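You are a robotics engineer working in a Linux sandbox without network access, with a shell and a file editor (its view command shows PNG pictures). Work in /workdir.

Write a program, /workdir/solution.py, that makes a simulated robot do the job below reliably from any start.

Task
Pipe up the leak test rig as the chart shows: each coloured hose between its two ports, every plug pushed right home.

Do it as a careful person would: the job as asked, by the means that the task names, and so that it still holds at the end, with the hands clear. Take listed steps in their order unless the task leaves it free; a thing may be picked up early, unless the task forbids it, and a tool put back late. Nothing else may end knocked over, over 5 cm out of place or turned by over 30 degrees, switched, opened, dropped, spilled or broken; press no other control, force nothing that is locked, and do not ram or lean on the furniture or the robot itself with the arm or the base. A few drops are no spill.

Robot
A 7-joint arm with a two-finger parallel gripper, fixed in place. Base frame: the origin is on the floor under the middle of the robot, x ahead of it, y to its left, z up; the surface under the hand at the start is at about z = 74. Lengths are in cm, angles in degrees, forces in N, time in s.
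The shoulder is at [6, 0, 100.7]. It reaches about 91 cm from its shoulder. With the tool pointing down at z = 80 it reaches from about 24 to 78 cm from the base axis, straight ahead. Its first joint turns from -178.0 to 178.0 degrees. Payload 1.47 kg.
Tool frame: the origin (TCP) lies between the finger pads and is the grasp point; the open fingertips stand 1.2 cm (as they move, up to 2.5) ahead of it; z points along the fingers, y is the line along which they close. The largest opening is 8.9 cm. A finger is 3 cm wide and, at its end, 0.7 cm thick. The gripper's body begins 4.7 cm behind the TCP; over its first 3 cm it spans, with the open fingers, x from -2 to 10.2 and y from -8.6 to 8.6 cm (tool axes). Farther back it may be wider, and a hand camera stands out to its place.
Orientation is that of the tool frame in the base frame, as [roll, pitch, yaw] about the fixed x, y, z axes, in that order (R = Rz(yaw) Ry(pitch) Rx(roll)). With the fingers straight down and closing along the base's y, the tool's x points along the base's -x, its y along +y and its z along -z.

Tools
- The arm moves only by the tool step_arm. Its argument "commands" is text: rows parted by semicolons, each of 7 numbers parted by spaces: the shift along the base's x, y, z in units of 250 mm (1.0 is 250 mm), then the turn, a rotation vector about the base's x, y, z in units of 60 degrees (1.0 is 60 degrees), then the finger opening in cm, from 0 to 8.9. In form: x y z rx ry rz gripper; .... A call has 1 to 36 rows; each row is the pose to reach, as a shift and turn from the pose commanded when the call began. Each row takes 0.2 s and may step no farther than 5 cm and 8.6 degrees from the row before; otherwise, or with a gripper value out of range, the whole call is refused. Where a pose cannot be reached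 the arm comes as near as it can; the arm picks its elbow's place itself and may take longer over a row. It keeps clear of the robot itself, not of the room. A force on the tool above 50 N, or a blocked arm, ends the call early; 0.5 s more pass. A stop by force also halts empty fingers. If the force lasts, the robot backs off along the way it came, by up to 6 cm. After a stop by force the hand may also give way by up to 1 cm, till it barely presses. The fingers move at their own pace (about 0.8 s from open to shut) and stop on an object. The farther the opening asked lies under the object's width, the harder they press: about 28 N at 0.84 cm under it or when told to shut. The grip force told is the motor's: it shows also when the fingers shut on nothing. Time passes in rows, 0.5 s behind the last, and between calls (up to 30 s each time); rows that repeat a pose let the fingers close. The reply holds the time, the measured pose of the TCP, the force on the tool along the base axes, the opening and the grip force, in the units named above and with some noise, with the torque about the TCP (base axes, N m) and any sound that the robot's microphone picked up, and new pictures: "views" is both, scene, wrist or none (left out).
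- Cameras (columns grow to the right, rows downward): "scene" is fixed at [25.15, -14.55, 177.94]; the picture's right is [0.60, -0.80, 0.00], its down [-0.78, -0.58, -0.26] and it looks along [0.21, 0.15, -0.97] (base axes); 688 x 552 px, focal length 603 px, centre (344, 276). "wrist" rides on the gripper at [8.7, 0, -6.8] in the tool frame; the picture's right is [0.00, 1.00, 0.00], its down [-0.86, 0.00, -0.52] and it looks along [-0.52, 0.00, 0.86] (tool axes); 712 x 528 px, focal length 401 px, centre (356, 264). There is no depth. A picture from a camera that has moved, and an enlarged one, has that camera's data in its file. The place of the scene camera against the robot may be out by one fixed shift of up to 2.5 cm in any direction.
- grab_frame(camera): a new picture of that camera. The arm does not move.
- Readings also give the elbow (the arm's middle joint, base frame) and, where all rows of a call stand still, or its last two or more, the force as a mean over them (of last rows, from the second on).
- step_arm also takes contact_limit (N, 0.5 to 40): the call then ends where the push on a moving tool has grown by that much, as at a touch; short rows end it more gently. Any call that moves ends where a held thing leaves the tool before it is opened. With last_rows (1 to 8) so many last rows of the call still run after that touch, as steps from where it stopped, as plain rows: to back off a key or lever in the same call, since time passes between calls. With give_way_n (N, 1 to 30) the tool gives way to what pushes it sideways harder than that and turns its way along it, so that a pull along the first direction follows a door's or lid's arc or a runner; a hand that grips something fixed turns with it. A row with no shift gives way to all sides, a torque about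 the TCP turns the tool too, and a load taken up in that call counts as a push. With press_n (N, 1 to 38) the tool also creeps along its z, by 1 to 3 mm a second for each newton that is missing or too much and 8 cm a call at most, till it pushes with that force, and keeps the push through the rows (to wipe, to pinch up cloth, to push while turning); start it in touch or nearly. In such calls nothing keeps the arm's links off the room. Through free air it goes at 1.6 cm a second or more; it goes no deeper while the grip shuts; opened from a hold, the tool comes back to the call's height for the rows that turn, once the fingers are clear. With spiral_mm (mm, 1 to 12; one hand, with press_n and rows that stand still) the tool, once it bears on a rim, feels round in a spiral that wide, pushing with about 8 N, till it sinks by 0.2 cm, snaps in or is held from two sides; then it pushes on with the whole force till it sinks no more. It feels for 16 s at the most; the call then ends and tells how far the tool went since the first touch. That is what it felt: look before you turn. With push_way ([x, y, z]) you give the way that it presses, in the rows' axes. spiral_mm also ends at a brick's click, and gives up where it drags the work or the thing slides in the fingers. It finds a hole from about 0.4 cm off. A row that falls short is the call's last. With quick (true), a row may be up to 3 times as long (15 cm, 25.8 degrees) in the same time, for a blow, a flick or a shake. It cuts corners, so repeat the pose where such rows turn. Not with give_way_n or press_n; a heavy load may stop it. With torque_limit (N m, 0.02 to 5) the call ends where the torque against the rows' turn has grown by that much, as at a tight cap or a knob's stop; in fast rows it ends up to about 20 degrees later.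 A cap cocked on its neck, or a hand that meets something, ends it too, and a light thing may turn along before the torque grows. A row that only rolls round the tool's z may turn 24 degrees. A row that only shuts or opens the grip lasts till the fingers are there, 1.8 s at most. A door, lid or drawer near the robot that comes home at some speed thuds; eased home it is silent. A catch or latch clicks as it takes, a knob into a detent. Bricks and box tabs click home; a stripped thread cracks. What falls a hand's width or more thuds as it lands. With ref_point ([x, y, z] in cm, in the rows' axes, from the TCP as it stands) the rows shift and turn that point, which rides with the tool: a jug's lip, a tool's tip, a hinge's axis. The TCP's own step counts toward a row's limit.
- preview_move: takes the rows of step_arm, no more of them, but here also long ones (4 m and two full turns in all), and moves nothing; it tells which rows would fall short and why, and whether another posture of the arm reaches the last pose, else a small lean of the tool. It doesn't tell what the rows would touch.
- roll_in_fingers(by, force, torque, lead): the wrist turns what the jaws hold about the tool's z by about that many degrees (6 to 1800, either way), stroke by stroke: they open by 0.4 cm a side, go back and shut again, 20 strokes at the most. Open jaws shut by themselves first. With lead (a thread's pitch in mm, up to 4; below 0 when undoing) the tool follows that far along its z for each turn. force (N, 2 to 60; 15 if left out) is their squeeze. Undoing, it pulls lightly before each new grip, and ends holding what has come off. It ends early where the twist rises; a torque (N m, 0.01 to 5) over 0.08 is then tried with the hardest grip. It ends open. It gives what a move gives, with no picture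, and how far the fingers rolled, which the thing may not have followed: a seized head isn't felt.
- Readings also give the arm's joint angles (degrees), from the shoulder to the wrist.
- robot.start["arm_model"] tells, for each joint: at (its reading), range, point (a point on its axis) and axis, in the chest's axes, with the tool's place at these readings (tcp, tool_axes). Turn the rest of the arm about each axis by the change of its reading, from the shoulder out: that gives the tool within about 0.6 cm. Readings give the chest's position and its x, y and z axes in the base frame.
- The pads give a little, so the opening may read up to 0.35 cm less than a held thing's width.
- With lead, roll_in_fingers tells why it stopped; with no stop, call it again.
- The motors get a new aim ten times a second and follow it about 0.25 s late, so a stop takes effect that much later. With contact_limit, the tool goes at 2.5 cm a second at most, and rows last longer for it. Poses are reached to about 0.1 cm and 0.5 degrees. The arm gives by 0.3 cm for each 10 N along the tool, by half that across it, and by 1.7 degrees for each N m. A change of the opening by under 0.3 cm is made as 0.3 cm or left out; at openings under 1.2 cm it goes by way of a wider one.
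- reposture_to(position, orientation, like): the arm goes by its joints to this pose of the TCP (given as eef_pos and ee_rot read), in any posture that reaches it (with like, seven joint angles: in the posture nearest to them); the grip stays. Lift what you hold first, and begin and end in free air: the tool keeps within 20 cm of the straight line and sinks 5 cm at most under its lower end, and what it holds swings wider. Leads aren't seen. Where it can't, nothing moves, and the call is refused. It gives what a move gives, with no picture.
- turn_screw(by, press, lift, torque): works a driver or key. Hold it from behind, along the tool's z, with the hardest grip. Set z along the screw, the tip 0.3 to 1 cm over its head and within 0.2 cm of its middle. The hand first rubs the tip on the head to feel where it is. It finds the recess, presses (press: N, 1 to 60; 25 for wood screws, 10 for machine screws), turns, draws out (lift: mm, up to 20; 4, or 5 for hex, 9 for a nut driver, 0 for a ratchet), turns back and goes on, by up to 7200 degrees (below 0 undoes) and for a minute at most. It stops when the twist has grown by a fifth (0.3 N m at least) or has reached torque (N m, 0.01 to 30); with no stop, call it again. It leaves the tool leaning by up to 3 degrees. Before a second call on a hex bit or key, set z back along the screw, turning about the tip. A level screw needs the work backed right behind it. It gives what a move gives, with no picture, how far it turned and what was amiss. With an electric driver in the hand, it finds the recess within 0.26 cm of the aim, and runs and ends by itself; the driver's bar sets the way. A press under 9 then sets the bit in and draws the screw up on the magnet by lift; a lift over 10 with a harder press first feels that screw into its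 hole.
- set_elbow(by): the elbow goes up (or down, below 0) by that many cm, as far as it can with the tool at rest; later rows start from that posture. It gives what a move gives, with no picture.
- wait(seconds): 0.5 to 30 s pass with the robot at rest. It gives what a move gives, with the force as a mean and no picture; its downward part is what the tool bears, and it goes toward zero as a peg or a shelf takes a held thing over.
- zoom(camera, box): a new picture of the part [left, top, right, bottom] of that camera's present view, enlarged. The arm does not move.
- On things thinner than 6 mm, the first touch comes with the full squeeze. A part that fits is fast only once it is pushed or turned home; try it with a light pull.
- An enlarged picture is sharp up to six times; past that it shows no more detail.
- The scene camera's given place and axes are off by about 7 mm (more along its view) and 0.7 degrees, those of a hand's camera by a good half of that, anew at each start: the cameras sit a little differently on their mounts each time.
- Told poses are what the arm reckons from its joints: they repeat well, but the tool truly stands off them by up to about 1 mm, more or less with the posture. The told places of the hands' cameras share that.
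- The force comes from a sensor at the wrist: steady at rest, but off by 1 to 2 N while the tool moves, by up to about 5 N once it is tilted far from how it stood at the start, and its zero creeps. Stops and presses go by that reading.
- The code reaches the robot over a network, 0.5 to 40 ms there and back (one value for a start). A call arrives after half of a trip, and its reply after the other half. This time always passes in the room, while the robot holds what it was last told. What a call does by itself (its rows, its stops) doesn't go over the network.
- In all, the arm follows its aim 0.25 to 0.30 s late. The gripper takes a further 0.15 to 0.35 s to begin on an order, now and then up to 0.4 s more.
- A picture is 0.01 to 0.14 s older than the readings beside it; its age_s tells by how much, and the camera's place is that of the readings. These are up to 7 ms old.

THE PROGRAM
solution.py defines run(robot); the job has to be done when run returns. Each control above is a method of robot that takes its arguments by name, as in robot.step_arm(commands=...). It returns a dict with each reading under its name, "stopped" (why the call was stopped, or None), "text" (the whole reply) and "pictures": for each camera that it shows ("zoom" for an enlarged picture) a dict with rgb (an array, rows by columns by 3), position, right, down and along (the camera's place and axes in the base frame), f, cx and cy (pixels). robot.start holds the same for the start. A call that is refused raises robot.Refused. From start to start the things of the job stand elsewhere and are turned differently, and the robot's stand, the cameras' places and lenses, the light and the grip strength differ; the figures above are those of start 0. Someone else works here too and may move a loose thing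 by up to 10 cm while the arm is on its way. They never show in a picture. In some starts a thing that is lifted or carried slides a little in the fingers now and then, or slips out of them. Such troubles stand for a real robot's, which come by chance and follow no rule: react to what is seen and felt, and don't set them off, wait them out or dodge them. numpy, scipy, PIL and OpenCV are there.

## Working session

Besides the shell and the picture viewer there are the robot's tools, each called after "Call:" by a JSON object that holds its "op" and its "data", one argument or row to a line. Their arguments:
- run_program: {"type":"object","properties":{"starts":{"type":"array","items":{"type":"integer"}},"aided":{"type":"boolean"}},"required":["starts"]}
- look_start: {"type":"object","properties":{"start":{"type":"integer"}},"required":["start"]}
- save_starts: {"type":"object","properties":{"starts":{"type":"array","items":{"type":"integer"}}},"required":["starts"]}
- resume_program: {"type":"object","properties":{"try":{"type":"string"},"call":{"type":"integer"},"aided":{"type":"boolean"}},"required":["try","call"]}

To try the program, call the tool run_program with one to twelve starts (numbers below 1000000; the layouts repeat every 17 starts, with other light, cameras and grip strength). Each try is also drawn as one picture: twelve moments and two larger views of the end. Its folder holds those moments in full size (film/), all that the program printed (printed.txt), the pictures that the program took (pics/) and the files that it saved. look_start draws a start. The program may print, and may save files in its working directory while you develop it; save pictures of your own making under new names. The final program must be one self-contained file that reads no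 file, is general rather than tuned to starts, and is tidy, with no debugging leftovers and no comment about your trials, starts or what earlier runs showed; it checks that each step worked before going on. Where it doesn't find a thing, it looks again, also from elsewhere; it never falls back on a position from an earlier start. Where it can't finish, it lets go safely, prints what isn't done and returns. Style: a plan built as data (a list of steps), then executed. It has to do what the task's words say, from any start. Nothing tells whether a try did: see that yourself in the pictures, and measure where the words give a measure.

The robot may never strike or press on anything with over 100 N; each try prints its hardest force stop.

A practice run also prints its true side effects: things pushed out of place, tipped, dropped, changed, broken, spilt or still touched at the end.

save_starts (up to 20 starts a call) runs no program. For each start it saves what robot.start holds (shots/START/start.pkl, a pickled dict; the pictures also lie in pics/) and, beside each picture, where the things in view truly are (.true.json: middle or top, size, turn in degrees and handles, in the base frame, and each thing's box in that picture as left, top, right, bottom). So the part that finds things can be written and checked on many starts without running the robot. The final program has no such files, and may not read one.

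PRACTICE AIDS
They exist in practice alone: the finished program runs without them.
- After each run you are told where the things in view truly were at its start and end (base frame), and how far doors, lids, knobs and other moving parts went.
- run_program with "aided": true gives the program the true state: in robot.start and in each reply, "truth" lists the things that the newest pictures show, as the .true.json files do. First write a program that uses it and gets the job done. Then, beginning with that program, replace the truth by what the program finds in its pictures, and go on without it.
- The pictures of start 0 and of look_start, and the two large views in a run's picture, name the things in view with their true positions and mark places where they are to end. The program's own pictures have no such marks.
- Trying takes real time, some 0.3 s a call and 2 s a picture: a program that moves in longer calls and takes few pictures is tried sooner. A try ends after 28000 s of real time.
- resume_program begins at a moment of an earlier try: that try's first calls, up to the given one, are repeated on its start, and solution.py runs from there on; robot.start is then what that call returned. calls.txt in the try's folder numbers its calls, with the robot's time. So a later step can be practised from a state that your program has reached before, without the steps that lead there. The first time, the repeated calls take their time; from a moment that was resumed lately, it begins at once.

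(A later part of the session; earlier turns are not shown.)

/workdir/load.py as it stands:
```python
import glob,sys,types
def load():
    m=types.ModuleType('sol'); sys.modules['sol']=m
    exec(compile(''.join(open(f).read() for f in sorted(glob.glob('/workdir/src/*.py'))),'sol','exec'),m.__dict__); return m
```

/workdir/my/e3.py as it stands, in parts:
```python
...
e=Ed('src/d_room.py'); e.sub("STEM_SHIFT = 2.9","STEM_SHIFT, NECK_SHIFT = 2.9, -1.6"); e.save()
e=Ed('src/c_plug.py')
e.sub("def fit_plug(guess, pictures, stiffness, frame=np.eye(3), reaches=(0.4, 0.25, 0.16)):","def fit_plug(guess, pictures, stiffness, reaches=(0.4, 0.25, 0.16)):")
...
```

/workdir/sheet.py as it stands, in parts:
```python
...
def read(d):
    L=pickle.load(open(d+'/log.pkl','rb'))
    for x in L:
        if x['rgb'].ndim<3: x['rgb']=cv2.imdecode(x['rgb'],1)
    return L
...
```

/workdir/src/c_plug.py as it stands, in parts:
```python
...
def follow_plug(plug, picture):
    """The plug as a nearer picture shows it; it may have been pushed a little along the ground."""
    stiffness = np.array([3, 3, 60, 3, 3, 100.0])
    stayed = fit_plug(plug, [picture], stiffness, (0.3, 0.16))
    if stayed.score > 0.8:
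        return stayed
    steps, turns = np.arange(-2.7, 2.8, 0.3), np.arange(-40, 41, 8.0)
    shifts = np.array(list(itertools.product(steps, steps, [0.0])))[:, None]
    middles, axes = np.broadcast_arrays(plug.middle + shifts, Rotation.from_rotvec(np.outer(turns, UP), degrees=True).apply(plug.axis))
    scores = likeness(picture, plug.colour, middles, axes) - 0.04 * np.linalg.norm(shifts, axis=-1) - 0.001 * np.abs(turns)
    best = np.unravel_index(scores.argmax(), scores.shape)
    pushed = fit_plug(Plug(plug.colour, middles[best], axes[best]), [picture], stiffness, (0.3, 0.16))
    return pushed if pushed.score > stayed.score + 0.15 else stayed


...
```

```bash
cd /workdir; sed -n 330,620p src/e_job.py; cat spy.py; cat tr.sh; cat seg.py
```

```text
            grasp = self.choose_grasp(plugs, pictures, port, anchor)
            if grasp is None:
                self.misses[colour] += MISSES - 1
                raise Trouble("the plug cannot be reached")
            self.senses[colour] = self.sense_of(grasp.plug, plugs)
            self.failed.append(grasp)
            self.pick(grasp, pictures)
            self.failed.pop()
            if grasp.angle in SHALLOW_ANGLES:
                self.misses[colour] = 0
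                return
            self.put_down(anchor)
        self.misses[colour] += MISSES - 1
        raise Trouble("the plug does not lie fit for a grasp")

    # Plugging in

    def facing(self):
        """The side of the hand's camera in the rig's frame, counted the way round that the wrist can turn."""
        bearing = wrap(azimuth(self.arm.p - self.kin.shoulder) - self.rig.right)
        rough = bearing - self.arm.q[6]
        return rough + wrap(azimuth(self.arm.R[:, 1]) + 90 - self.rig.right - rough)

    def leans(self, port, angle, *senses):
        """How awkward it is for the hand to lean each way at this port: to the right for sense 1, to the left for -1."""
        plug = Plug("", self.rig.port(port) + FACE * UP, -UP)
        costs = {}
        for sense, lean in itertools.product(senses, LEANS):
            turn = lean if sense > 0 else 180 - lean
            grasp = Grasp(plug, angle, -self.rig.right - turn)
            q = self.kin.posture(grasp.p, grasp.R)
            squeeze = max(0, 1.5 - self.room.clearance(grasp.p, grasp.R))
            costs[turn] = (abs(lean + 5) / 40 + 3 * squeeze + 1.5 * self.room.crowding(port, turn)
                           + 99 * (q is None or abs(q[6]) > 165))
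        return costs

    def lean_for(self, port, angle, *senses):
        costs, facing = self.leans(port, angle, *senses), self.facing()
        return min(costs, key=lambda turn: costs[turn] + abs(turn - facing) / 400)

    def take_back(self, colour, anchor, port):
        """Unplugs a hose whose free end cannot be had; returns the lean that turns it to a better lie at `port`."""
        free_end = self.rig.local(self.hints[colour][0].middle) - PORTS[anchor] if self.hints[colour] else heading(-90)
        turn = wrap(-90 - azimuth(free_end))
        if abs(turn) < 70:
            turn = (90, 180)[self.landings[colour] % 2]
        taking, setting = (self.leans(name, SHALLOW_ANGLES[0], 1, -1) for name in (anchor, port))
        before, after = min(itertools.product(taking, setting),
                            key=lambda pair: taking[pair[0]] + setting[pair[1]] + abs(wrap(pair[1] - pair[0] - turn)) / 20)
        self.misses[colour] = 0
        self.unplug(colour, anchor, before)
        return after

    def lay_free_end(self, colour, port, lean):
        """Lifts a whole hose and lowers it, level as it lay, so that it bends towards the front of the table."""
        arm, rig, sense = self.arm, self.rig, np.sign(90 - lean)
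        a, b, _ = rig.local(arm.p)
        u, side = PORTS[port][0], rig.right + 90 - 90 * sense
        self.landings[colour] += 1
        first = (a, b, HOIST) if self.room.is_amid_rig(arm.p, 4.0) else (a, b + 2, 30)
        aloft, down = [(0.9 * a, -20, HOIST), (u + 6 * sense, -19, 38)], [(u + 6 * sense, -19, 26), (u + 4 * sense, -16, 9)]
        self.carry((rig.world(first), arm.R), *[self.level_pose(rig.world(spot), side) for spot in aloft], ease=5)
        self.hints[colour] = [Plug(colour, rig.world((u, -20, 1)), heading(rig.right - 90), 1.0)]
        self.carry(*[self.level_pose(rig.world(spot), side) for spot in down], step=2.5)

    def bring(self, port, anchor, lean):
        """Carries the held plug to just above its port, round the hose's other end so as not to wind it."""
        rig, facing, (u, v, w) = self.rig, self.facing(), PORTS[port]
        path = [((u + heading(lean)[0], v - 3, w + 7), lean)]
        if anchor is not None:
            a, b, _ = PORTS[anchor]
            begin, end = (90 + wrap(azimuth(np.subtract(spot, PORTS[anchor])) - 90) for spot in (rig.local(self.arm.p), PORTS[port]))
            end = end if v > b else begin + wrap(end - begin)
            self.carry((rig.world((a + 4 * heading(begin)[0], min(b, v) - 6, 21)), self.arm.R))
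            shares = np.linspace(0, 1, 2 + int(max(abs(lean - facing), abs(end - begin)) / 60))[1:]
            path = [((a, b, 20) + 6 * heading(begin + t * (end - begin)), facing + t * (lean - facing)) for t in shares]
            path += [((u, v, 17) + 2 * heading(lean), lean)]
        path += [((u, v, w + 4), lean)]
        self.carry(*[self.upright_pose(rig.world(spot), rig.right + turn) for spot, turn in path], step=2.5)

    def press(self, force, aim=None, R=None):
        """One short step towards pushing down with `force`; sideways the grip gives way, or else follows `aim`."""
        arm, pinch = self.arm, self.held.at(PINCH)
        push, here = arm.force - self.weight, arm.p + arm.R @ pinch
        down = np.clip(0.05 * (force - push[2]), -0.6, 0.4 if push[2] > 3 else 0.3)
        sideways = 0.045 * push if aim is None else 0.03 * push + 0.8 * (aim - here)
        shift = np.r_[np.clip(sideways[:2], -0.3, 0.3), -down]
        if push[2] > 3:
            shift -= 0.25 * down * unit(arm.p * [1, 1, 0])
        spin = np.zeros(3) if R is None else Rotation.from_matrix(R @ arm.R.T).as_rotvec(degrees=True)
        R = Rotation.from_rotvec(spin * 5 / max(np.linalg.norm(spin), 5), degrees=True).as_matrix() @ arm.R
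        arm.send([(here + shift - R @ pinch, R)])
        if arm.reading["stopped"] and not self.has_snapped():
            raise Trouble("the hand was stopped at the port")
        return (arm.force - self.weight)[2]

    def unload(self):
        for _ in range(5):
            if (self.arm.force - self.weight)[2] > 4:
                self.press(-3.0)

    def has_snapped(self):
        return "snap" in self.arm.heard

    def sunk(self, mouth):
        """How far the held plug's tip is reckoned to be below a port's mouth."""
        return (mouth - self.held_plug().at(TIP))[2]

    def enter(self, mouth, side):
        """Feels for the bore with the plug's stem, dab by dab; returns the depth at which it first bore there."""
        arm, start, R, rims = self.arm, self.arm.p, self.arm.R, []
        for place in DABS:
            spot, rim = start + 0.135 * np.sqrt(place) * heading(side + 42.5 + 137.5 * place), min(rims, default=-0.12)
            if rims:
                self.unload()
                arm.move((np.r_[arm.p[:2], start[2] + 0.5], R))
                arm.move((spot + 0.2 * UP, R), (spot - (rim + 0.25) * UP, R))
            for _ in range(8):
                if self.press(10.0) > 4.5 or self.sunk(mouth) > 1.3:
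                    break
            touch = self.sunk(mouth)
            if rim + 0.17 < touch < 1.3:
                for _ in range(3):
                    self.press(18.0)
                if self.sunk(mouth) > min(touch + 0.2, rim + 0.45 if rims else 0.75):
                    return touch
            if self.has_snapped():
                return touch
            rims.append(min(touch, 0.3))
        raise Trouble("the plug does not find the bore")

    def rocking(self, mouth, side, slant, count):
        """Places for the pinch, with tool axes, that rock the plug about its stem in a widening spiral round `slant`."""
        pivot, level = mouth - 0.5 * UP, self.arm.R
        stalk = (self.held_plug().at(PINCH) - pivot) * [1, 1, 0] + 2.9 * UP
        for radius in 1.5 * np.sqrt(np.r_[0, 0, 0, 0:count]):
            angle = 2.3 * radius - 3.5
            tilt = radius * (1.15 * np.cos(angle) * heading(side - 90) - 0.85 * np.sin(angle) * heading(side))
            turn = Rotation.from_rotvec(slant + tilt, degrees=True).as_matrix()
            yield pivot + turn @ stalk, turn @ level

    def work_in(self, mouth, side, touch):
        """Rocks the stem down the bore till the plug would stand by itself."""
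        offset = (self.held_plug().at(PINCH) - mouth) * [1, 1, 0]
        slant = np.degrees(np.cross(offset, UP) / 10 / max(np.linalg.norm(offset), 0.5))
        for number, (aim, R) in enumerate(self.rocking(mouth, side, slant, 30)):
            if self.has_snapped() or number > 3 and self.sunk(mouth) > min(touch + 0.38, 0.95):
                return
            self.press(20.0 if number < 4 else 16.0, aim, R)
        raise Trouble("the plug jams in the bore")

    def seat(self, mouth, side):
        """Takes the standing plug by its neck and pushes on its shoulder till it has snapped in and is right home."""
        arm = self.arm
        self.unload()
        lift = 0.0 if self.has_snapped() else CATCH
        plug = Plug(self.held.colour, np.r_[self.held_plug().at(PINCH)[:2], mouth[2] + FACE + lift], -UP)
        grasp = Grasp(plug, SHALLOW_ANGLES[0], -side, shift=NECK_SHIFT)
        arm.set_jaws(2.1)
        arm.move((grasp.p, grasp.R), step=0.7, settle=1)
        self.shut_on(plug)
        if self.width < 0.5 and not self.has_snapped():
            raise Trouble("the plug fell out of the bore")
        for number, (aim, R) in enumerate(self.rocking(mouth, side, np.zeros(3), 18)):
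            snapped = self.has_snapped()
            if self.press(min(22 + number, 32), aim, R) > 15 and snapped or self.sunk(mouth) > 2.4:
                break
        if not self.has_snapped():
            raise Trouble("the plug did not snap in")

    def push_home(self, port, side):
        arm, mouth = self.arm, self.rig.port(port)
        self.measure_hold()
        arm.move(self.upright_pose(mouth + 0.4 * UP - 0.1 * heading(side), side), step=1.2, settle=2)
        self.weight = np.array(arm.reading.get("mean force", arm.force), float)
        arm.heard = arm.heard.replace("snap", "")
        try:
            self.work_in(mouth, side, self.enter(mouth, side))
            self.seat(mouth, side)
        finally:
            self.unload()
        self.room.filled.add(port)
        self.let_go(unit(heading(side) + 0.8 * UP))

    # The steps of the plan

    def connect(self, colour, port, other):
        """Puts a plug of this hose into `port`; a free end that cannot be had is first laid out anew."""
        anchor = other if other in self.room.filled else None
        self.inspected = False
        try:
            if port in self.proud:
                lean = self.lean_for(port, SHALLOW_ANGLES[0], 1, -1)
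                self.unplug(colour, port, lean)
            elif anchor is not None and self.misses[colour] >= MISSES:
                port, taken, anchor = min(port, anchor, key=lambda name: PORTS[name][1]), anchor, None
                lean = self.take_back(colour, taken, port)
            else:
                self.fetch(colour, port, anchor)
                lean = self.lean_for(port, self.held_angle(), *((1, -1) if anchor else (self.senses[colour],)))
            if anchor is None:
                self.lay_free_end(colour, port, lean)
            self.bring(port, anchor, lean)
            self.push_home(port, self.rig.right + lean)
            if anchor is not None:
                self.hints[colour] = []
        except Trouble:
            self.recover(anchor)
            raise
        finally:
            if "pop" in self.arm.heard:
                self.check_ports()

    def recover(self, anchor):
        """Empties the hand after a setback."""
        try:
            if self.held is not None and self.holds() and not self.room.is_at_plug(self.held_plug().middle):
                self.arm.move((self.arm.p + 6 * UP, self.arm.R), step=1.5)
                self.put_down(anchor)
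        finally:
            if self.arm.jaws < 8:
                self.let_go(UP)

    def check_ports(self):
        """Looks whether the plugs that were put in are still there, and right home."""
        popped, self.arm.heard = "pop" in self.arm.heard, ""
        views = [((7, -5, 6), -35, -20, 34), ((0, -5, 6), 90, 62, 30), ((-7, -5, 6), 215, -20, 34)]
        pictures = [self.look(self.rig.world(spot), self.rig.right + side, tilt, distance) for spot, side, tilt, distance in views]
        for colour, *ports in CHART:
            for port in self.room.filled.intersection(ports):
                lift = standing_lift([p for p in pictures if p], colour, self.rig.port(port))
                if lift is None and popped:
                    self.room.filled.remove(port)
                elif popped and lift > 0.45:
                    self.proud[port] = lift

    def inspect(self):
        self.check_ports()
        self.inspected = True

    def stand_clear(self):
        if self.rig is not None:
            self.travel(*self.reachable(self.rig.world((0, -18, 36)), hand_frame(self.rig.right + 90)))

    def is_done(self, name, *arguments):
        if name == "connect":
            return arguments[1] in self.room.filled and arguments[1] not in self.proud
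        return self.order is not None if name == "survey" else self.inspected


TRIES, TIME_LIMIT = 16, 4000.0


def make_plan(order):
    """Each hose goes first to its front port and then to its back port."""
    return ([("connect", colour, *ports) for colour, front, back in order for ports in ((front, back), (back, front))]
            + [("inspect",)])


def execute(job, plan):
    """Takes the first step of the plan that is not done, again and again; returns the steps left undone."""
    tries = Counter()
    while job.arm.reading["clock"] < TIME_LIMIT:
        step = next((s for s in plan if tries[s] < TRIES and not job.is_done(*s)), None)
        if step is None:
            break
        tries[step] += 1
        try:
            getattr(job, step[0])(*step[1:])
        except Trouble as trouble:
            print(f"{' '.join(step[:3])}: {trouble}")
    return [step for step in plan if not job.is_done(*step)]


def run(robot):
    job = Job(robot)
    left = execute(job, [("survey",)])
    left = left + make_plan(CHART) if left else execute(job, make_plan(job.order))
    try:
        job.stand_clear()
    except Trouble as trouble:
        print(f"stand clear: {trouble}")
    print("Not done: " + "; ".join(" ".join(step[:3]) for step in left) if left else "All five hoses are piped up.")
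"""dev harness: logs every call and the job's steps, with the truth where there is one"""
import time,pickle,numpy as np,traceback,cv2
class Watchdog(BaseException): pass
SKIP=('stopped','text','clock','eef_pos','ee_rot','wrist_force','moment','opening','grip_force','joint angles','elbow','chest position','chest axes','pictures','truth',"joints allow a turn about the tool's z of",'mean force','stops so far')
class Spy:
    def __init__(s,robot,calls,secs):
        s._r=robot; s._n=calls; s._t0=time.time(); s._t=s._t0+secs; s.start=robot.start; s.Refused=robot.Refused
        s.f=open('trace.txt','w'); s.k=0; s.truth={}; s.log=[]; s.tag=''; s.last=robot.start
    def note(s,*a): print(*a,file=s.f,flush=True)
    def __getattr__(s,k):
        f=getattr(s._r,k)
        def g(**kw):
            s._n-=1
            if s._n<0 or time.time()>s._t: raise Watchdog('watchdog')
            try: r=f(**kw)
            except s.Refused as e:
                s.note('   REFUSED',k,str(e)[:200]); raise
            s.k+=1
            if r.get('pictures'):
                if r.get('truth'):
                    for n in {t['name'] for t in r['truth']}: s.truth[n]=[t for t in r['truth'] if t['name']==n]
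                for key,pic in r['pictures'].items():
                    d=dict(pic); d['rgb']=cv2.imencode('.png',d['rgb'])[1]
                    d.update(tag=f"{s.k} {s.tag}",cam=kw.get('camera'),key=key,truth=r.get('truth'),eef=s.last['eef_pos'],rot=s.last['ee_rot'],opening=s.last['opening']); s.log.append(d)
                s.note(f'   {s.k} pic#{len(s.log)-1}',k,kw.get('camera'))
            else:
                s.last=r
                opt={a:b for a,b in kw.items() if a not in('commands','position','orientation','like')}
                s.note(f'   {s.k}',k[:6],kw.get('commands','').count(';')+1,opt or '',r['clock'],r['eef_pos'],np.round(r['ee_rot']).astype(int).tolist(),'F',r['wrist_force'],'M',r['moment'],'op',r['opening'],'q',np.round(r['joint angles']).astype(int).tolist(),r['stopped'] or '',{a:b for a,b in r.items() if a not in SKIP} or '')
                if 'press_n' in kw: s.note('      TEXT',r['text'].replace('\n',' | ')[-420:])
            return r
        return g
def fmt(v,n=2): return '['+' '.join(f'{x:.{n}f}' for x in v)+']'
def go(S,robot,calls=700,secs=1500,scene=True,plan=None,setup=None):
    spy=Spy(robot,calls,secs); J=S.Job; state={}
    def terr(job,plug):
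        tt=spy.truth.get(plug.colour+' hose plug') or []
        if not tt: return ''
        t=min(tt,key=lambda t:np.linalg.norm(t['centre']-plug.middle))
        return f"err{fmt(plug.middle-t['centre'])} yaw{S.wrap(S.azimuth(plug.axis)-t['yaw']+90):.0f} tilt{np.degrees(np.arccos(abs(plug.axis[2]))):.0f}/{t['tilt']}"
    def desc(job,p): return f"{p.colour} {fmt(job.rig.local(p.middle),1)} az{S.wrap(S.azimuth(p.axis)-job.rig.right):.0f} dip{-np.degrees(np.arcsin(p.axis[2])):.0f} s{p.score:.2f} {terr(job,p)}"
    def shot(job,point,k=2.2):
        if not scene: return
        c=robot.start['pictures']['scene']; d=np.asarray(point)-c['position']; z=d@c['along']
        u,v=c['cx']+c['f']*(d@c['right'])/z,c['cy']+c['f']*(d@c['down'])/z; h,w=c['rgb'].shape[:2]
        k=max(1,z/c['f']*w/(110/k)); a,b=w/2/k,h/2/k; u=np.clip(u,a,w-a); v=np.clip(v,b,h-b)
        spy.zoom(camera='scene',box=[int(u-a),int(v-b),int(u+a),int(v+b)])
    def wrap(name,before=None,after=None):
        if not hasattr(J,name): return
        f=getattr(J,name)
        def g(job,*a,**kw):
            state['job']=job; old=spy.tag; spy.tag=name
            spy.note('>',name,*[x for x in a if isinstance(x,(str,int,float,type(None)))],before(job,*a) if before else '')
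            try: r=f(job,*a,**kw)
            except S.Trouble as e:
                spy.note('!',name,e)
                if name in('pick','push_home','bring','put_down','lay_free_end','unplug','locate'): spy.tag='FAIL '+name; shot(job,job.arm.p,3)
                raise
            finally: spy.tag=old
            if after: spy.tag='/'+name; spy.note('<',name,after(job,r,*a) or ''); spy.tag=old
            return r
        setattr(J,name,g)
    def world_held(job): return S.Plug(job.held.colour,job.arm.p+job.arm.R@job.held.middle,job.arm.R@job.held.axis,job.held.score)
    def held(job): return f"held {fmt(job.held.middle)} ang{job.held_angle():.1f} y{job.held.axis[1]:.3f} s{job.held.score:.2f}"
    def after_survey(job,r):
        pickle.dump((job.rig.origin,job.rig.right,job.arm.mount),open('rig.pkl','wb'))
        return f"{fmt(job.rig.origin)} {job.rig.right:.1f} order {[c for c,_,_ in job.order]} mount{fmt(job.arm.mount[:3])}{fmt(np.degrees(job.arm.mount[3:]))}\n"+'\n'.join('    '+desc(job,p) for c in job.hints.values() for p in c)
    wrap('survey',None,after_survey); wrap('connect',None,lambda job,r,*a: shot(job,job.rig.world((0,-10,3)),1.6))
    wrap('locate',None,lambda job,r,*a:' | '.join(desc(job,p) for p in r[0]))
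    wrap('pick',lambda job,g,*a:f"angle{g.angle} roll{g.roll} skew{g.skew} op{g.opening} sh{g.shift} cost{g.cost:.1f} {fmt(job.rig.local(g.plug.middle),1)}",lambda job,r,*a:held(job))
    wrap('measure_hold',lambda job,*a:state.update(prior=world_held(job)) or held(job),lambda job,r,*a:held(job)+' '+terr(job,world_held(job))+' prior '+terr(job,state['prior']))
    wrap('bring',None,lambda job,r,*a:(shot(job,job.arm.p,2.2),f'lean {a[2]}')[1])
    for n in('push_home','put_down','recover','let_go','inspect','stand_clear','unplug','check_ports','fetch'): wrap(n)
    wrap('lay_free_end',None,lambda job,r,c,*a:(shot(job,job.arm.p,2.2),'')[1])
    def kk(job,*a): state.update(k=spy.k); return ''
    wrap('enter',kk,lambda job,r,m,*a:f"sunk {r:.2f}>{job.sunk(m):.2f} n{spy.k-state['k']}")
    wrap('work_in',kk,lambda job,r,m,*a:f"{job.sunk(m):.2f}{'S'*job.has_snapped()} n{spy.k-state['k']}")
    wrap('seat',kk,lambda job,r,m,*a:f"{job.sunk(m):.2f} w{job.width} F{job.arm.force[2]:.0f} n{spy.k-state['k']}")
    fp=S.follow_plug
    def follow(p,pic):
        r=fp(p,pic); spy.note(f'  f{np.linalg.norm(r.at(-.9)-p.at(-.9)):.1f}/{r.score:.2f}'); return r
    S.follow_plug=follow
    sl=S.standing_lift
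    def lift(pics,colour,mouth):
        r=sl(pics,colour,mouth); tt=spy.truth.get(colour+' hose plug') or []
        t=min(tt,key=lambda t:np.linalg.norm(t['centre']-mouth),default=None)
        spy.note('  lift',colour,r if r is None else round(r,2),t and (fmt(t['centre']-mouth-[0,0,.9]),t['tilt'])); return r
    S.standing_lift=lift
    if plan: mp=S.make_plan; S.make_plan=lambda order: plan(mp(order))
    if setup: setup(S,spy)
    try: S.run(spy)
    except Watchdog: print('WATCHDOG')
    except Exception: print(traceback.format_exc()[-900:])
    pickle.dump(spy.log,open('log.pkl','wb'))
    job=state.get('job')
    print('filled',job and job.room and len(job.room.filled),job and job.proud,'clock',spy.last['clock'],'calls',spy.k,'real',round(time.time()-spy._t0))
#!/bin/bash
# short view of a trace
grep -v '^   [0-9]' $1/trace.txt | grep -v '^> \(locate\|lay_free\|let_go\|push_home\|recover\|measure\|bring\|survey\|enter\|work_in\|seat\|fetch\|stand\|inspect\)\|^    [a-z]\|^< connect\|^< lay_free\|REFUSED\|^< pick\|^< bring lean 0\|^! \(connect\|push_home\)\|TEXT' | sed -e 's/ prior err.*//' -e 's/^< measure_hold held//' -e 's/^< locate//' -e 's/^> pick/  pick/' -e 's/ err\[[^]]*\] yaw[-0-9]* tilt[0-9]*\/[0-9]* |/ |/' -e '/ az/s/ err\[.*//' -e 's/ yaw[-0-9]* tilt[0-9]*\// T/' -e 's/angle/a/;s/ roll/ r/;s/ skew/ k/;s/ op3.0//;s/ sh0.0//;/pick a/s/ \[.*//' -e 's/^< enter sunk/  enter/;s/^< work_in/  in/;s/^< seat/  seat/;s/^< bring//' -e 's/^> connect \([a-z]*\) \([A-Z]*\) .*/\n\2:/' | tr '\n' '~' | sed -e 's/~~/\n/g' -e 's/~ */; /g' | cut -c1-${2:-900}; echo
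import sys,re,pickle,numpy as np
from load import load; S=load()
run,port,k=sys.argv[1],sys.argv[2],int(sys.argv[3]); lim=int(sys.argv[4]) if len(sys.argv)>4 else 200
o,r,m=pickle.load(open(run+'/rig.pkl','rb')); rig=S.Rig(o,r)
L=open(run+'/trace.txt').read().split('\n')
idx=[i for i,l in enumerate(L) if l.startswith('> push_home '+port+' ')][k]
p0=None;n=0
for l in L[idx:]:
    if l.startswith('> let_go') or l.startswith('> recover') or n>lim: break
    n+=1
    mm=re.match(r'   (\d+) step_a (\d+) (\{.*?\})? ?([\d.]+) (\[.*?\]) (\[.*?\]) F (\[.*?\]) (?:M \[.*?\] )?op ([\d.]+) q \[.*?\](.*)',l)
    if mm:
        p=rig.local(np.array(eval(mm[5]))); F=np.array(eval(mm[7]))@rig.axes
        if p0 is None: p0=p
        print(mm[1],mm[2],' '.join(f'{x:.2f}' for x in p-p0),mm[6].replace(' ',''),'F',' '.join(f'{x:.0f}' for x in F),mm[8],mm[9].strip()[:40])
    else: print(l[:150])
```

```bash
cd /workdir; python - <<'E'
import re
f='src/c_plug.py'; s=open(f).read()
s=s.replace("return pushed if pushed.score > stayed.score + 0.15 else stayed","return pushed if pushed.score > max(stayed.score + 0.15, 0.74) else stayed")
open(f,'w').write(s)
E
python t14.py 2>&1 | tail -5
```

```text
Traceback (most recent call last):
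  File "/workdir/t14.py", line 5, in <module>
    run=sys.argv[1]; st=pickle.load(open(f"shots/{int(run.split('start')[1])%17}/start.pkl",'rb'))
        ~~~~~~~~^^^
IndexError: list index out of range
```

Call:
{"op": "run_program", "data": {
  "starts": [22,7,9,12],
  "aided": true
}}

```text
start 22: the program ran to its end; ended at 777 s after 611 calls; force stops 0; side effects: none; picture: runs/024_start22/film.png
truly, at the start (base frame, cm): blue air hose middle [34.8, 61.0, 74.3]; blue hose plug middle [26.7, 53.9, 74.8], turned -32.0 degrees; blue hose plug middle [30.3, 51.7, 74.7], turned -32.0 degrees; red air hose middle [65.0, 24.6, 74.3]; red hose plug middle [57.6, 16.5, 74.7], turned -24.0 degrees; red hose plug middle [61.4, 14.8, 74.7], turned -25.0 degrees; yellow air hose middle [22.0, 67.6, 74.3]; yellow hose plug middle [13.6, 60.9, 74.7], turned -63.0 degrees; green air hose middle [25.0, 49.0, 74.4]; green hose plug middle [22.2, 43.8, 74.7], turned -77.0 degrees; green hose plug middle [23.2, 39.7, 74.7], turned -77.0 degrees; white air hose middle [68.3, 11.6, 74.3]; white hose plug middle [61.8, 3.1, 74.7], turned -26.0 degrees; white hose plug middle [65.6, 1.2, 74.7], turned -26.0 degrees
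truly, at the end (base frame, cm): blue air hose middle [38.0, 49.7, 87.5]; blue hose plug middle [44.3, 48.3, 79.6], turned -4.0 degrees; blue hose plug middle [34.8, 45.5, 79.2], turned 36.0 degrees; red air hose middle [45.5, 45.0, 82.8]; red hose plug middle [47.9, 44.7, 79.6], turned 59.0 degrees; red hose plug middle [43.2, 35.6, 79.2], turned 47.0 degrees; yellow air hose middle [44.0, 39.2, 85.2]; yellow hose plug middle [38.3, 40.5, 79.2], turned -23.0 degrees; yellow hose plug middle [51.4, 41.2, 79.6], turned 58.0 degrees; green air hose middle [58.2, 29.9, 81.8]; green hose plug middle [55.1, 23.7, 79.2], turned -105.0 degrees; green hose plug middle [55.0, 37.6, 79.6], turned 47.0 degrees; white air hose middle [60.0, 29.5, 83.7]; white hose plug middle [51.9, 26.9, 79.2], turned -108.0 degrees; white hose plug middle [58.5, 34.1, 79.6], turned 62.0 degrees
connect white D: the plug is no longer where it was seen
All five hoses are piped up.
filled 10 {} clock 777.0 calls 611 real 1121

start 7: the program ran to its end; ended at 951 s after 792 calls; force stops 0; side effects: none; picture: runs/024_start7/film.png
truly, at the start (base frame, cm): blue air hose middle [45.3, 23.4, 74.3]; blue hose plug middle [35.7, 27.1, 74.7], turned -110.0 degrees; blue hose plug middle [34.3, 23.2, 74.7], turned -110.0 degrees; red air hose middle [42.5, -18.6, 74.3]; red hose plug middle [31.6, -18.8, 74.7], turned -72.0 degrees; red hose plug middle [32.9, -22.8, 74.7], turned -72.0 degrees; yellow air hose middle [39.0, 41.8, 74.3]; yellow hose plug middle [29.0, 37.9, 74.7], turned -57.0 degrees; yellow hose plug middle [31.3, 34.3, 74.7], turned -57.0 degrees; green air hose middle [61.9, 40.4, 74.3]; green hose plug middle [51.3, 38.3, 74.7], turned -67.0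 degrees; green hose plug middle [53.0, 34.4, 74.7], turned -67.0 degrees; white air hose middle [44.1, -30.3, 74.3]; white hose plug middle [33.9, -26.9, 74.7], turned -98.0 degrees; white hose plug middle [33.3, -31.0, 74.7], turned -98.0 degrees
truly, at the end (base frame, cm): blue air hose middle [54.6, 18.7, 86.2]; blue hose plug middle [46.7, 17.6, 79.2], turned -154.0 degrees; blue hose plug middle [55.5, 12.8, 79.6], turned -159.0 degrees; red air hose middle [47.5, 5.8, 83.0]; red hose plug middle [55.5, 7.8, 79.6], turned -136.0 degrees; red hose plug middle [45.7, 4.6, 79.2], turned 180.0 degrees; yellow air hose middle [48.7, 5.4, 85.6]; yellow hose plug middle [45.7, 11.6, 79.2], turned -111.0 degrees; yellow hose plug middle [55.5, 2.8, 79.6], turned 35.0 degrees; green air hose middle [48.7, -3.7, 85.4]; green hose plug middle [45.7, -12.2, 79.2], turned -170.0 degrees; green hose plug middle [55.5, -2.2, 79.6], turned -38.0 degrees; white air hose middle [47.4, -4.2, 86.8]; white hose plug middle [45.7, -7.7, 79.2], turned -172.0 degrees; white hose plug middle [55.5, -7.2, 79.6], turned 41.0 degrees
connect blue AIR: the plug does not find the bore
connect red A: the plug cannot be reached
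connect yellow B: the plug slipped out
All five hoses are piped up.
filled 10 {} clock 950.5 calls 786 real 1264

start 9: the program ran to its end; ended at 836 s after 664 calls; force stops 1, the hardest at 50 N; side effects: none; picture: runs/024_start9/film.png
truly, at the start (base frame, cm): blue air hose middle [31.9, 50.1, 74.3]; blue hose plug middle [23.2, 44.3, 74.7], turned -51.0 degrees; blue hose plug middle [25.8, 41.0, 74.7], turned -51.0 degrees; red air hose middle [56.7, 20.5, 74.3]; red hose plug middle [46.9, 17.3, 74.7], turned -24.0 degrees; red hose plug middle [50.7, 15.6, 74.7], turned -24.0 degrees; yellow air hose middle [21.6, 72.3, 74.3]; yellow hose plug middle [13.5, 65.2, 74.7], turned -38.0 degrees; yellow hose plug middle [16.8, 62.7, 74.7], turned -38.0 degrees; green air hose middle [21.2, 63.6, 74.3]; green hose plug middle [13.2, 56.1, 74.7], turned -27.0 degrees; green hose plug middle [17.0, 54.2, 74.7], turned -27.0 degrees; white air hose middle [67.2, 21.1, 74.3]; white hose plug middle [63.4, 11.0, 74.7], turned -10.0 degrees; white hose plug middle [67.5, 10.3, 74.7], turned -10.0 degrees
truly, at the end (base frame, cm): blue air hose middle [43.2, 55.0, 86.5]; blue hose plug middle [38.3, 49.0, 79.2], turned -134.0 degrees; blue hose plug middle [47.9, 51.8, 79.6], turned -128.0 degrees; red air hose middle [45.0, 47.1, 83.7]; red hose plug middle [46.8, 39.1, 79.2], turned -117.0 degrees; red hose plug middle [51.4, 48.3, 79.6], turned -9.0 degrees; yellow air hose middle [48.5, 48.2, 86.1]; yellow hose plug middle [54.9, 44.8, 79.6], turned 23.0 degrees; yellow hose plug middle [41.8, 44.0, 79.2], turned -68.0 degrees; green air hose middle [53.9, 34.8, 85.0]; green hose plug middle [58.5, 41.2, 79.6], turned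 -37.0 degrees; green hose plug middle [58.6, 27.2, 79.2], turned 29.0 degrees; white air hose middle [60.8, 30.3, 85.6]; white hose plug middle [55.4, 30.4, 79.2], turned -103.0 degrees; white hose plug middle [62.0, 37.6, 79.6], turned 86.0 degrees
connect red A: the hand was stopped at the port
connect green C: the plug is no longer where it was seen
All five hoses are piped up.
filled 10 {} clock 835.8 calls 664 real 1156

start 12: the program ran to its end; ended at 726 s after 575 calls; force stops 1, the hardest at 50 N; side effects: none; picture: runs/024_start12/film.png
truly, at the start (base frame, cm): blue air hose middle [29.4, 46.0, 74.3]; blue hose plug middle [22.6, 38.8, 74.7], turned -48.0 degrees; blue hose plug middle [25.5, 35.7, 74.7], turned -48.0 degrees; red air hose middle [56.7, 26.4, 77.5]; red hose plug middle [48.6, 20.8, 74.7], turned -43.0 degrees; red hose plug middle [51.7, 17.9, 74.8], turned -43.0 degrees; yellow air hose middle [17.0, 63.4, 74.3]; yellow hose plug middle [8.3, 57.1, 74.7], turned -43.0 degrees; yellow hose plug middle [11.3, 54.2, 74.7], turned -43.0 degrees; green air hose middle [23.8, 56.6, 74.3]; green hose plug middle [19.4, 46.8, 74.7], turned -13.0 degrees; green hose plug middle [23.5, 45.9, 74.7], turned -13.0 degrees; white air hose middle [76.4, 23.4, 74.3]; white hose plug middle [72.3, 13.5, 74.7], turned -12.0 degrees; white hose plug middle [76.4, 12.7, 74.7], turned -12.0 degrees
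truly, at the end (base frame, cm): blue air hose middle [42.9, 55.6, 85.5]; blue hose plug middle [38.3, 49.0, 79.2], turned -127.0 degrees; blue hose plug middle [47.9, 51.8, 79.6], turned -121.0 degrees; red air hose middle [45.8, 48.0, 84.6]; red hose plug middle [51.4, 48.3, 79.6], turned 101.0 degrees; red hose plug middle [46.8, 39.1, 79.2], turned 38.0 degrees; yellow air hose middle [47.1, 46.8, 88.8]; yellow hose plug middle [54.9, 44.8, 79.6], turned 62.0 degrees; yellow hose plug middle [41.8, 44.0, 79.2], turned 17.0 degrees; green air hose middle [62.9, 35.7, 85.9]; green hose plug middle [58.5, 41.2, 79.6], turned 36.0 degrees; green hose plug middle [58.6, 27.2, 79.2], turned 35.0 degrees; white air hose middle [57.8, 35.8, 89.1]; white hose plug middle [55.4, 30.4, 79.2], turned -116.0 degrees; white hose plug middle [62.0, 37.7, 79.6], turned 6.0 degrees
connect green C: the plug is no longer where it was seen
All five hoses are piped up.
filled 10 {} clock 726.5 calls 575 real 1004
```

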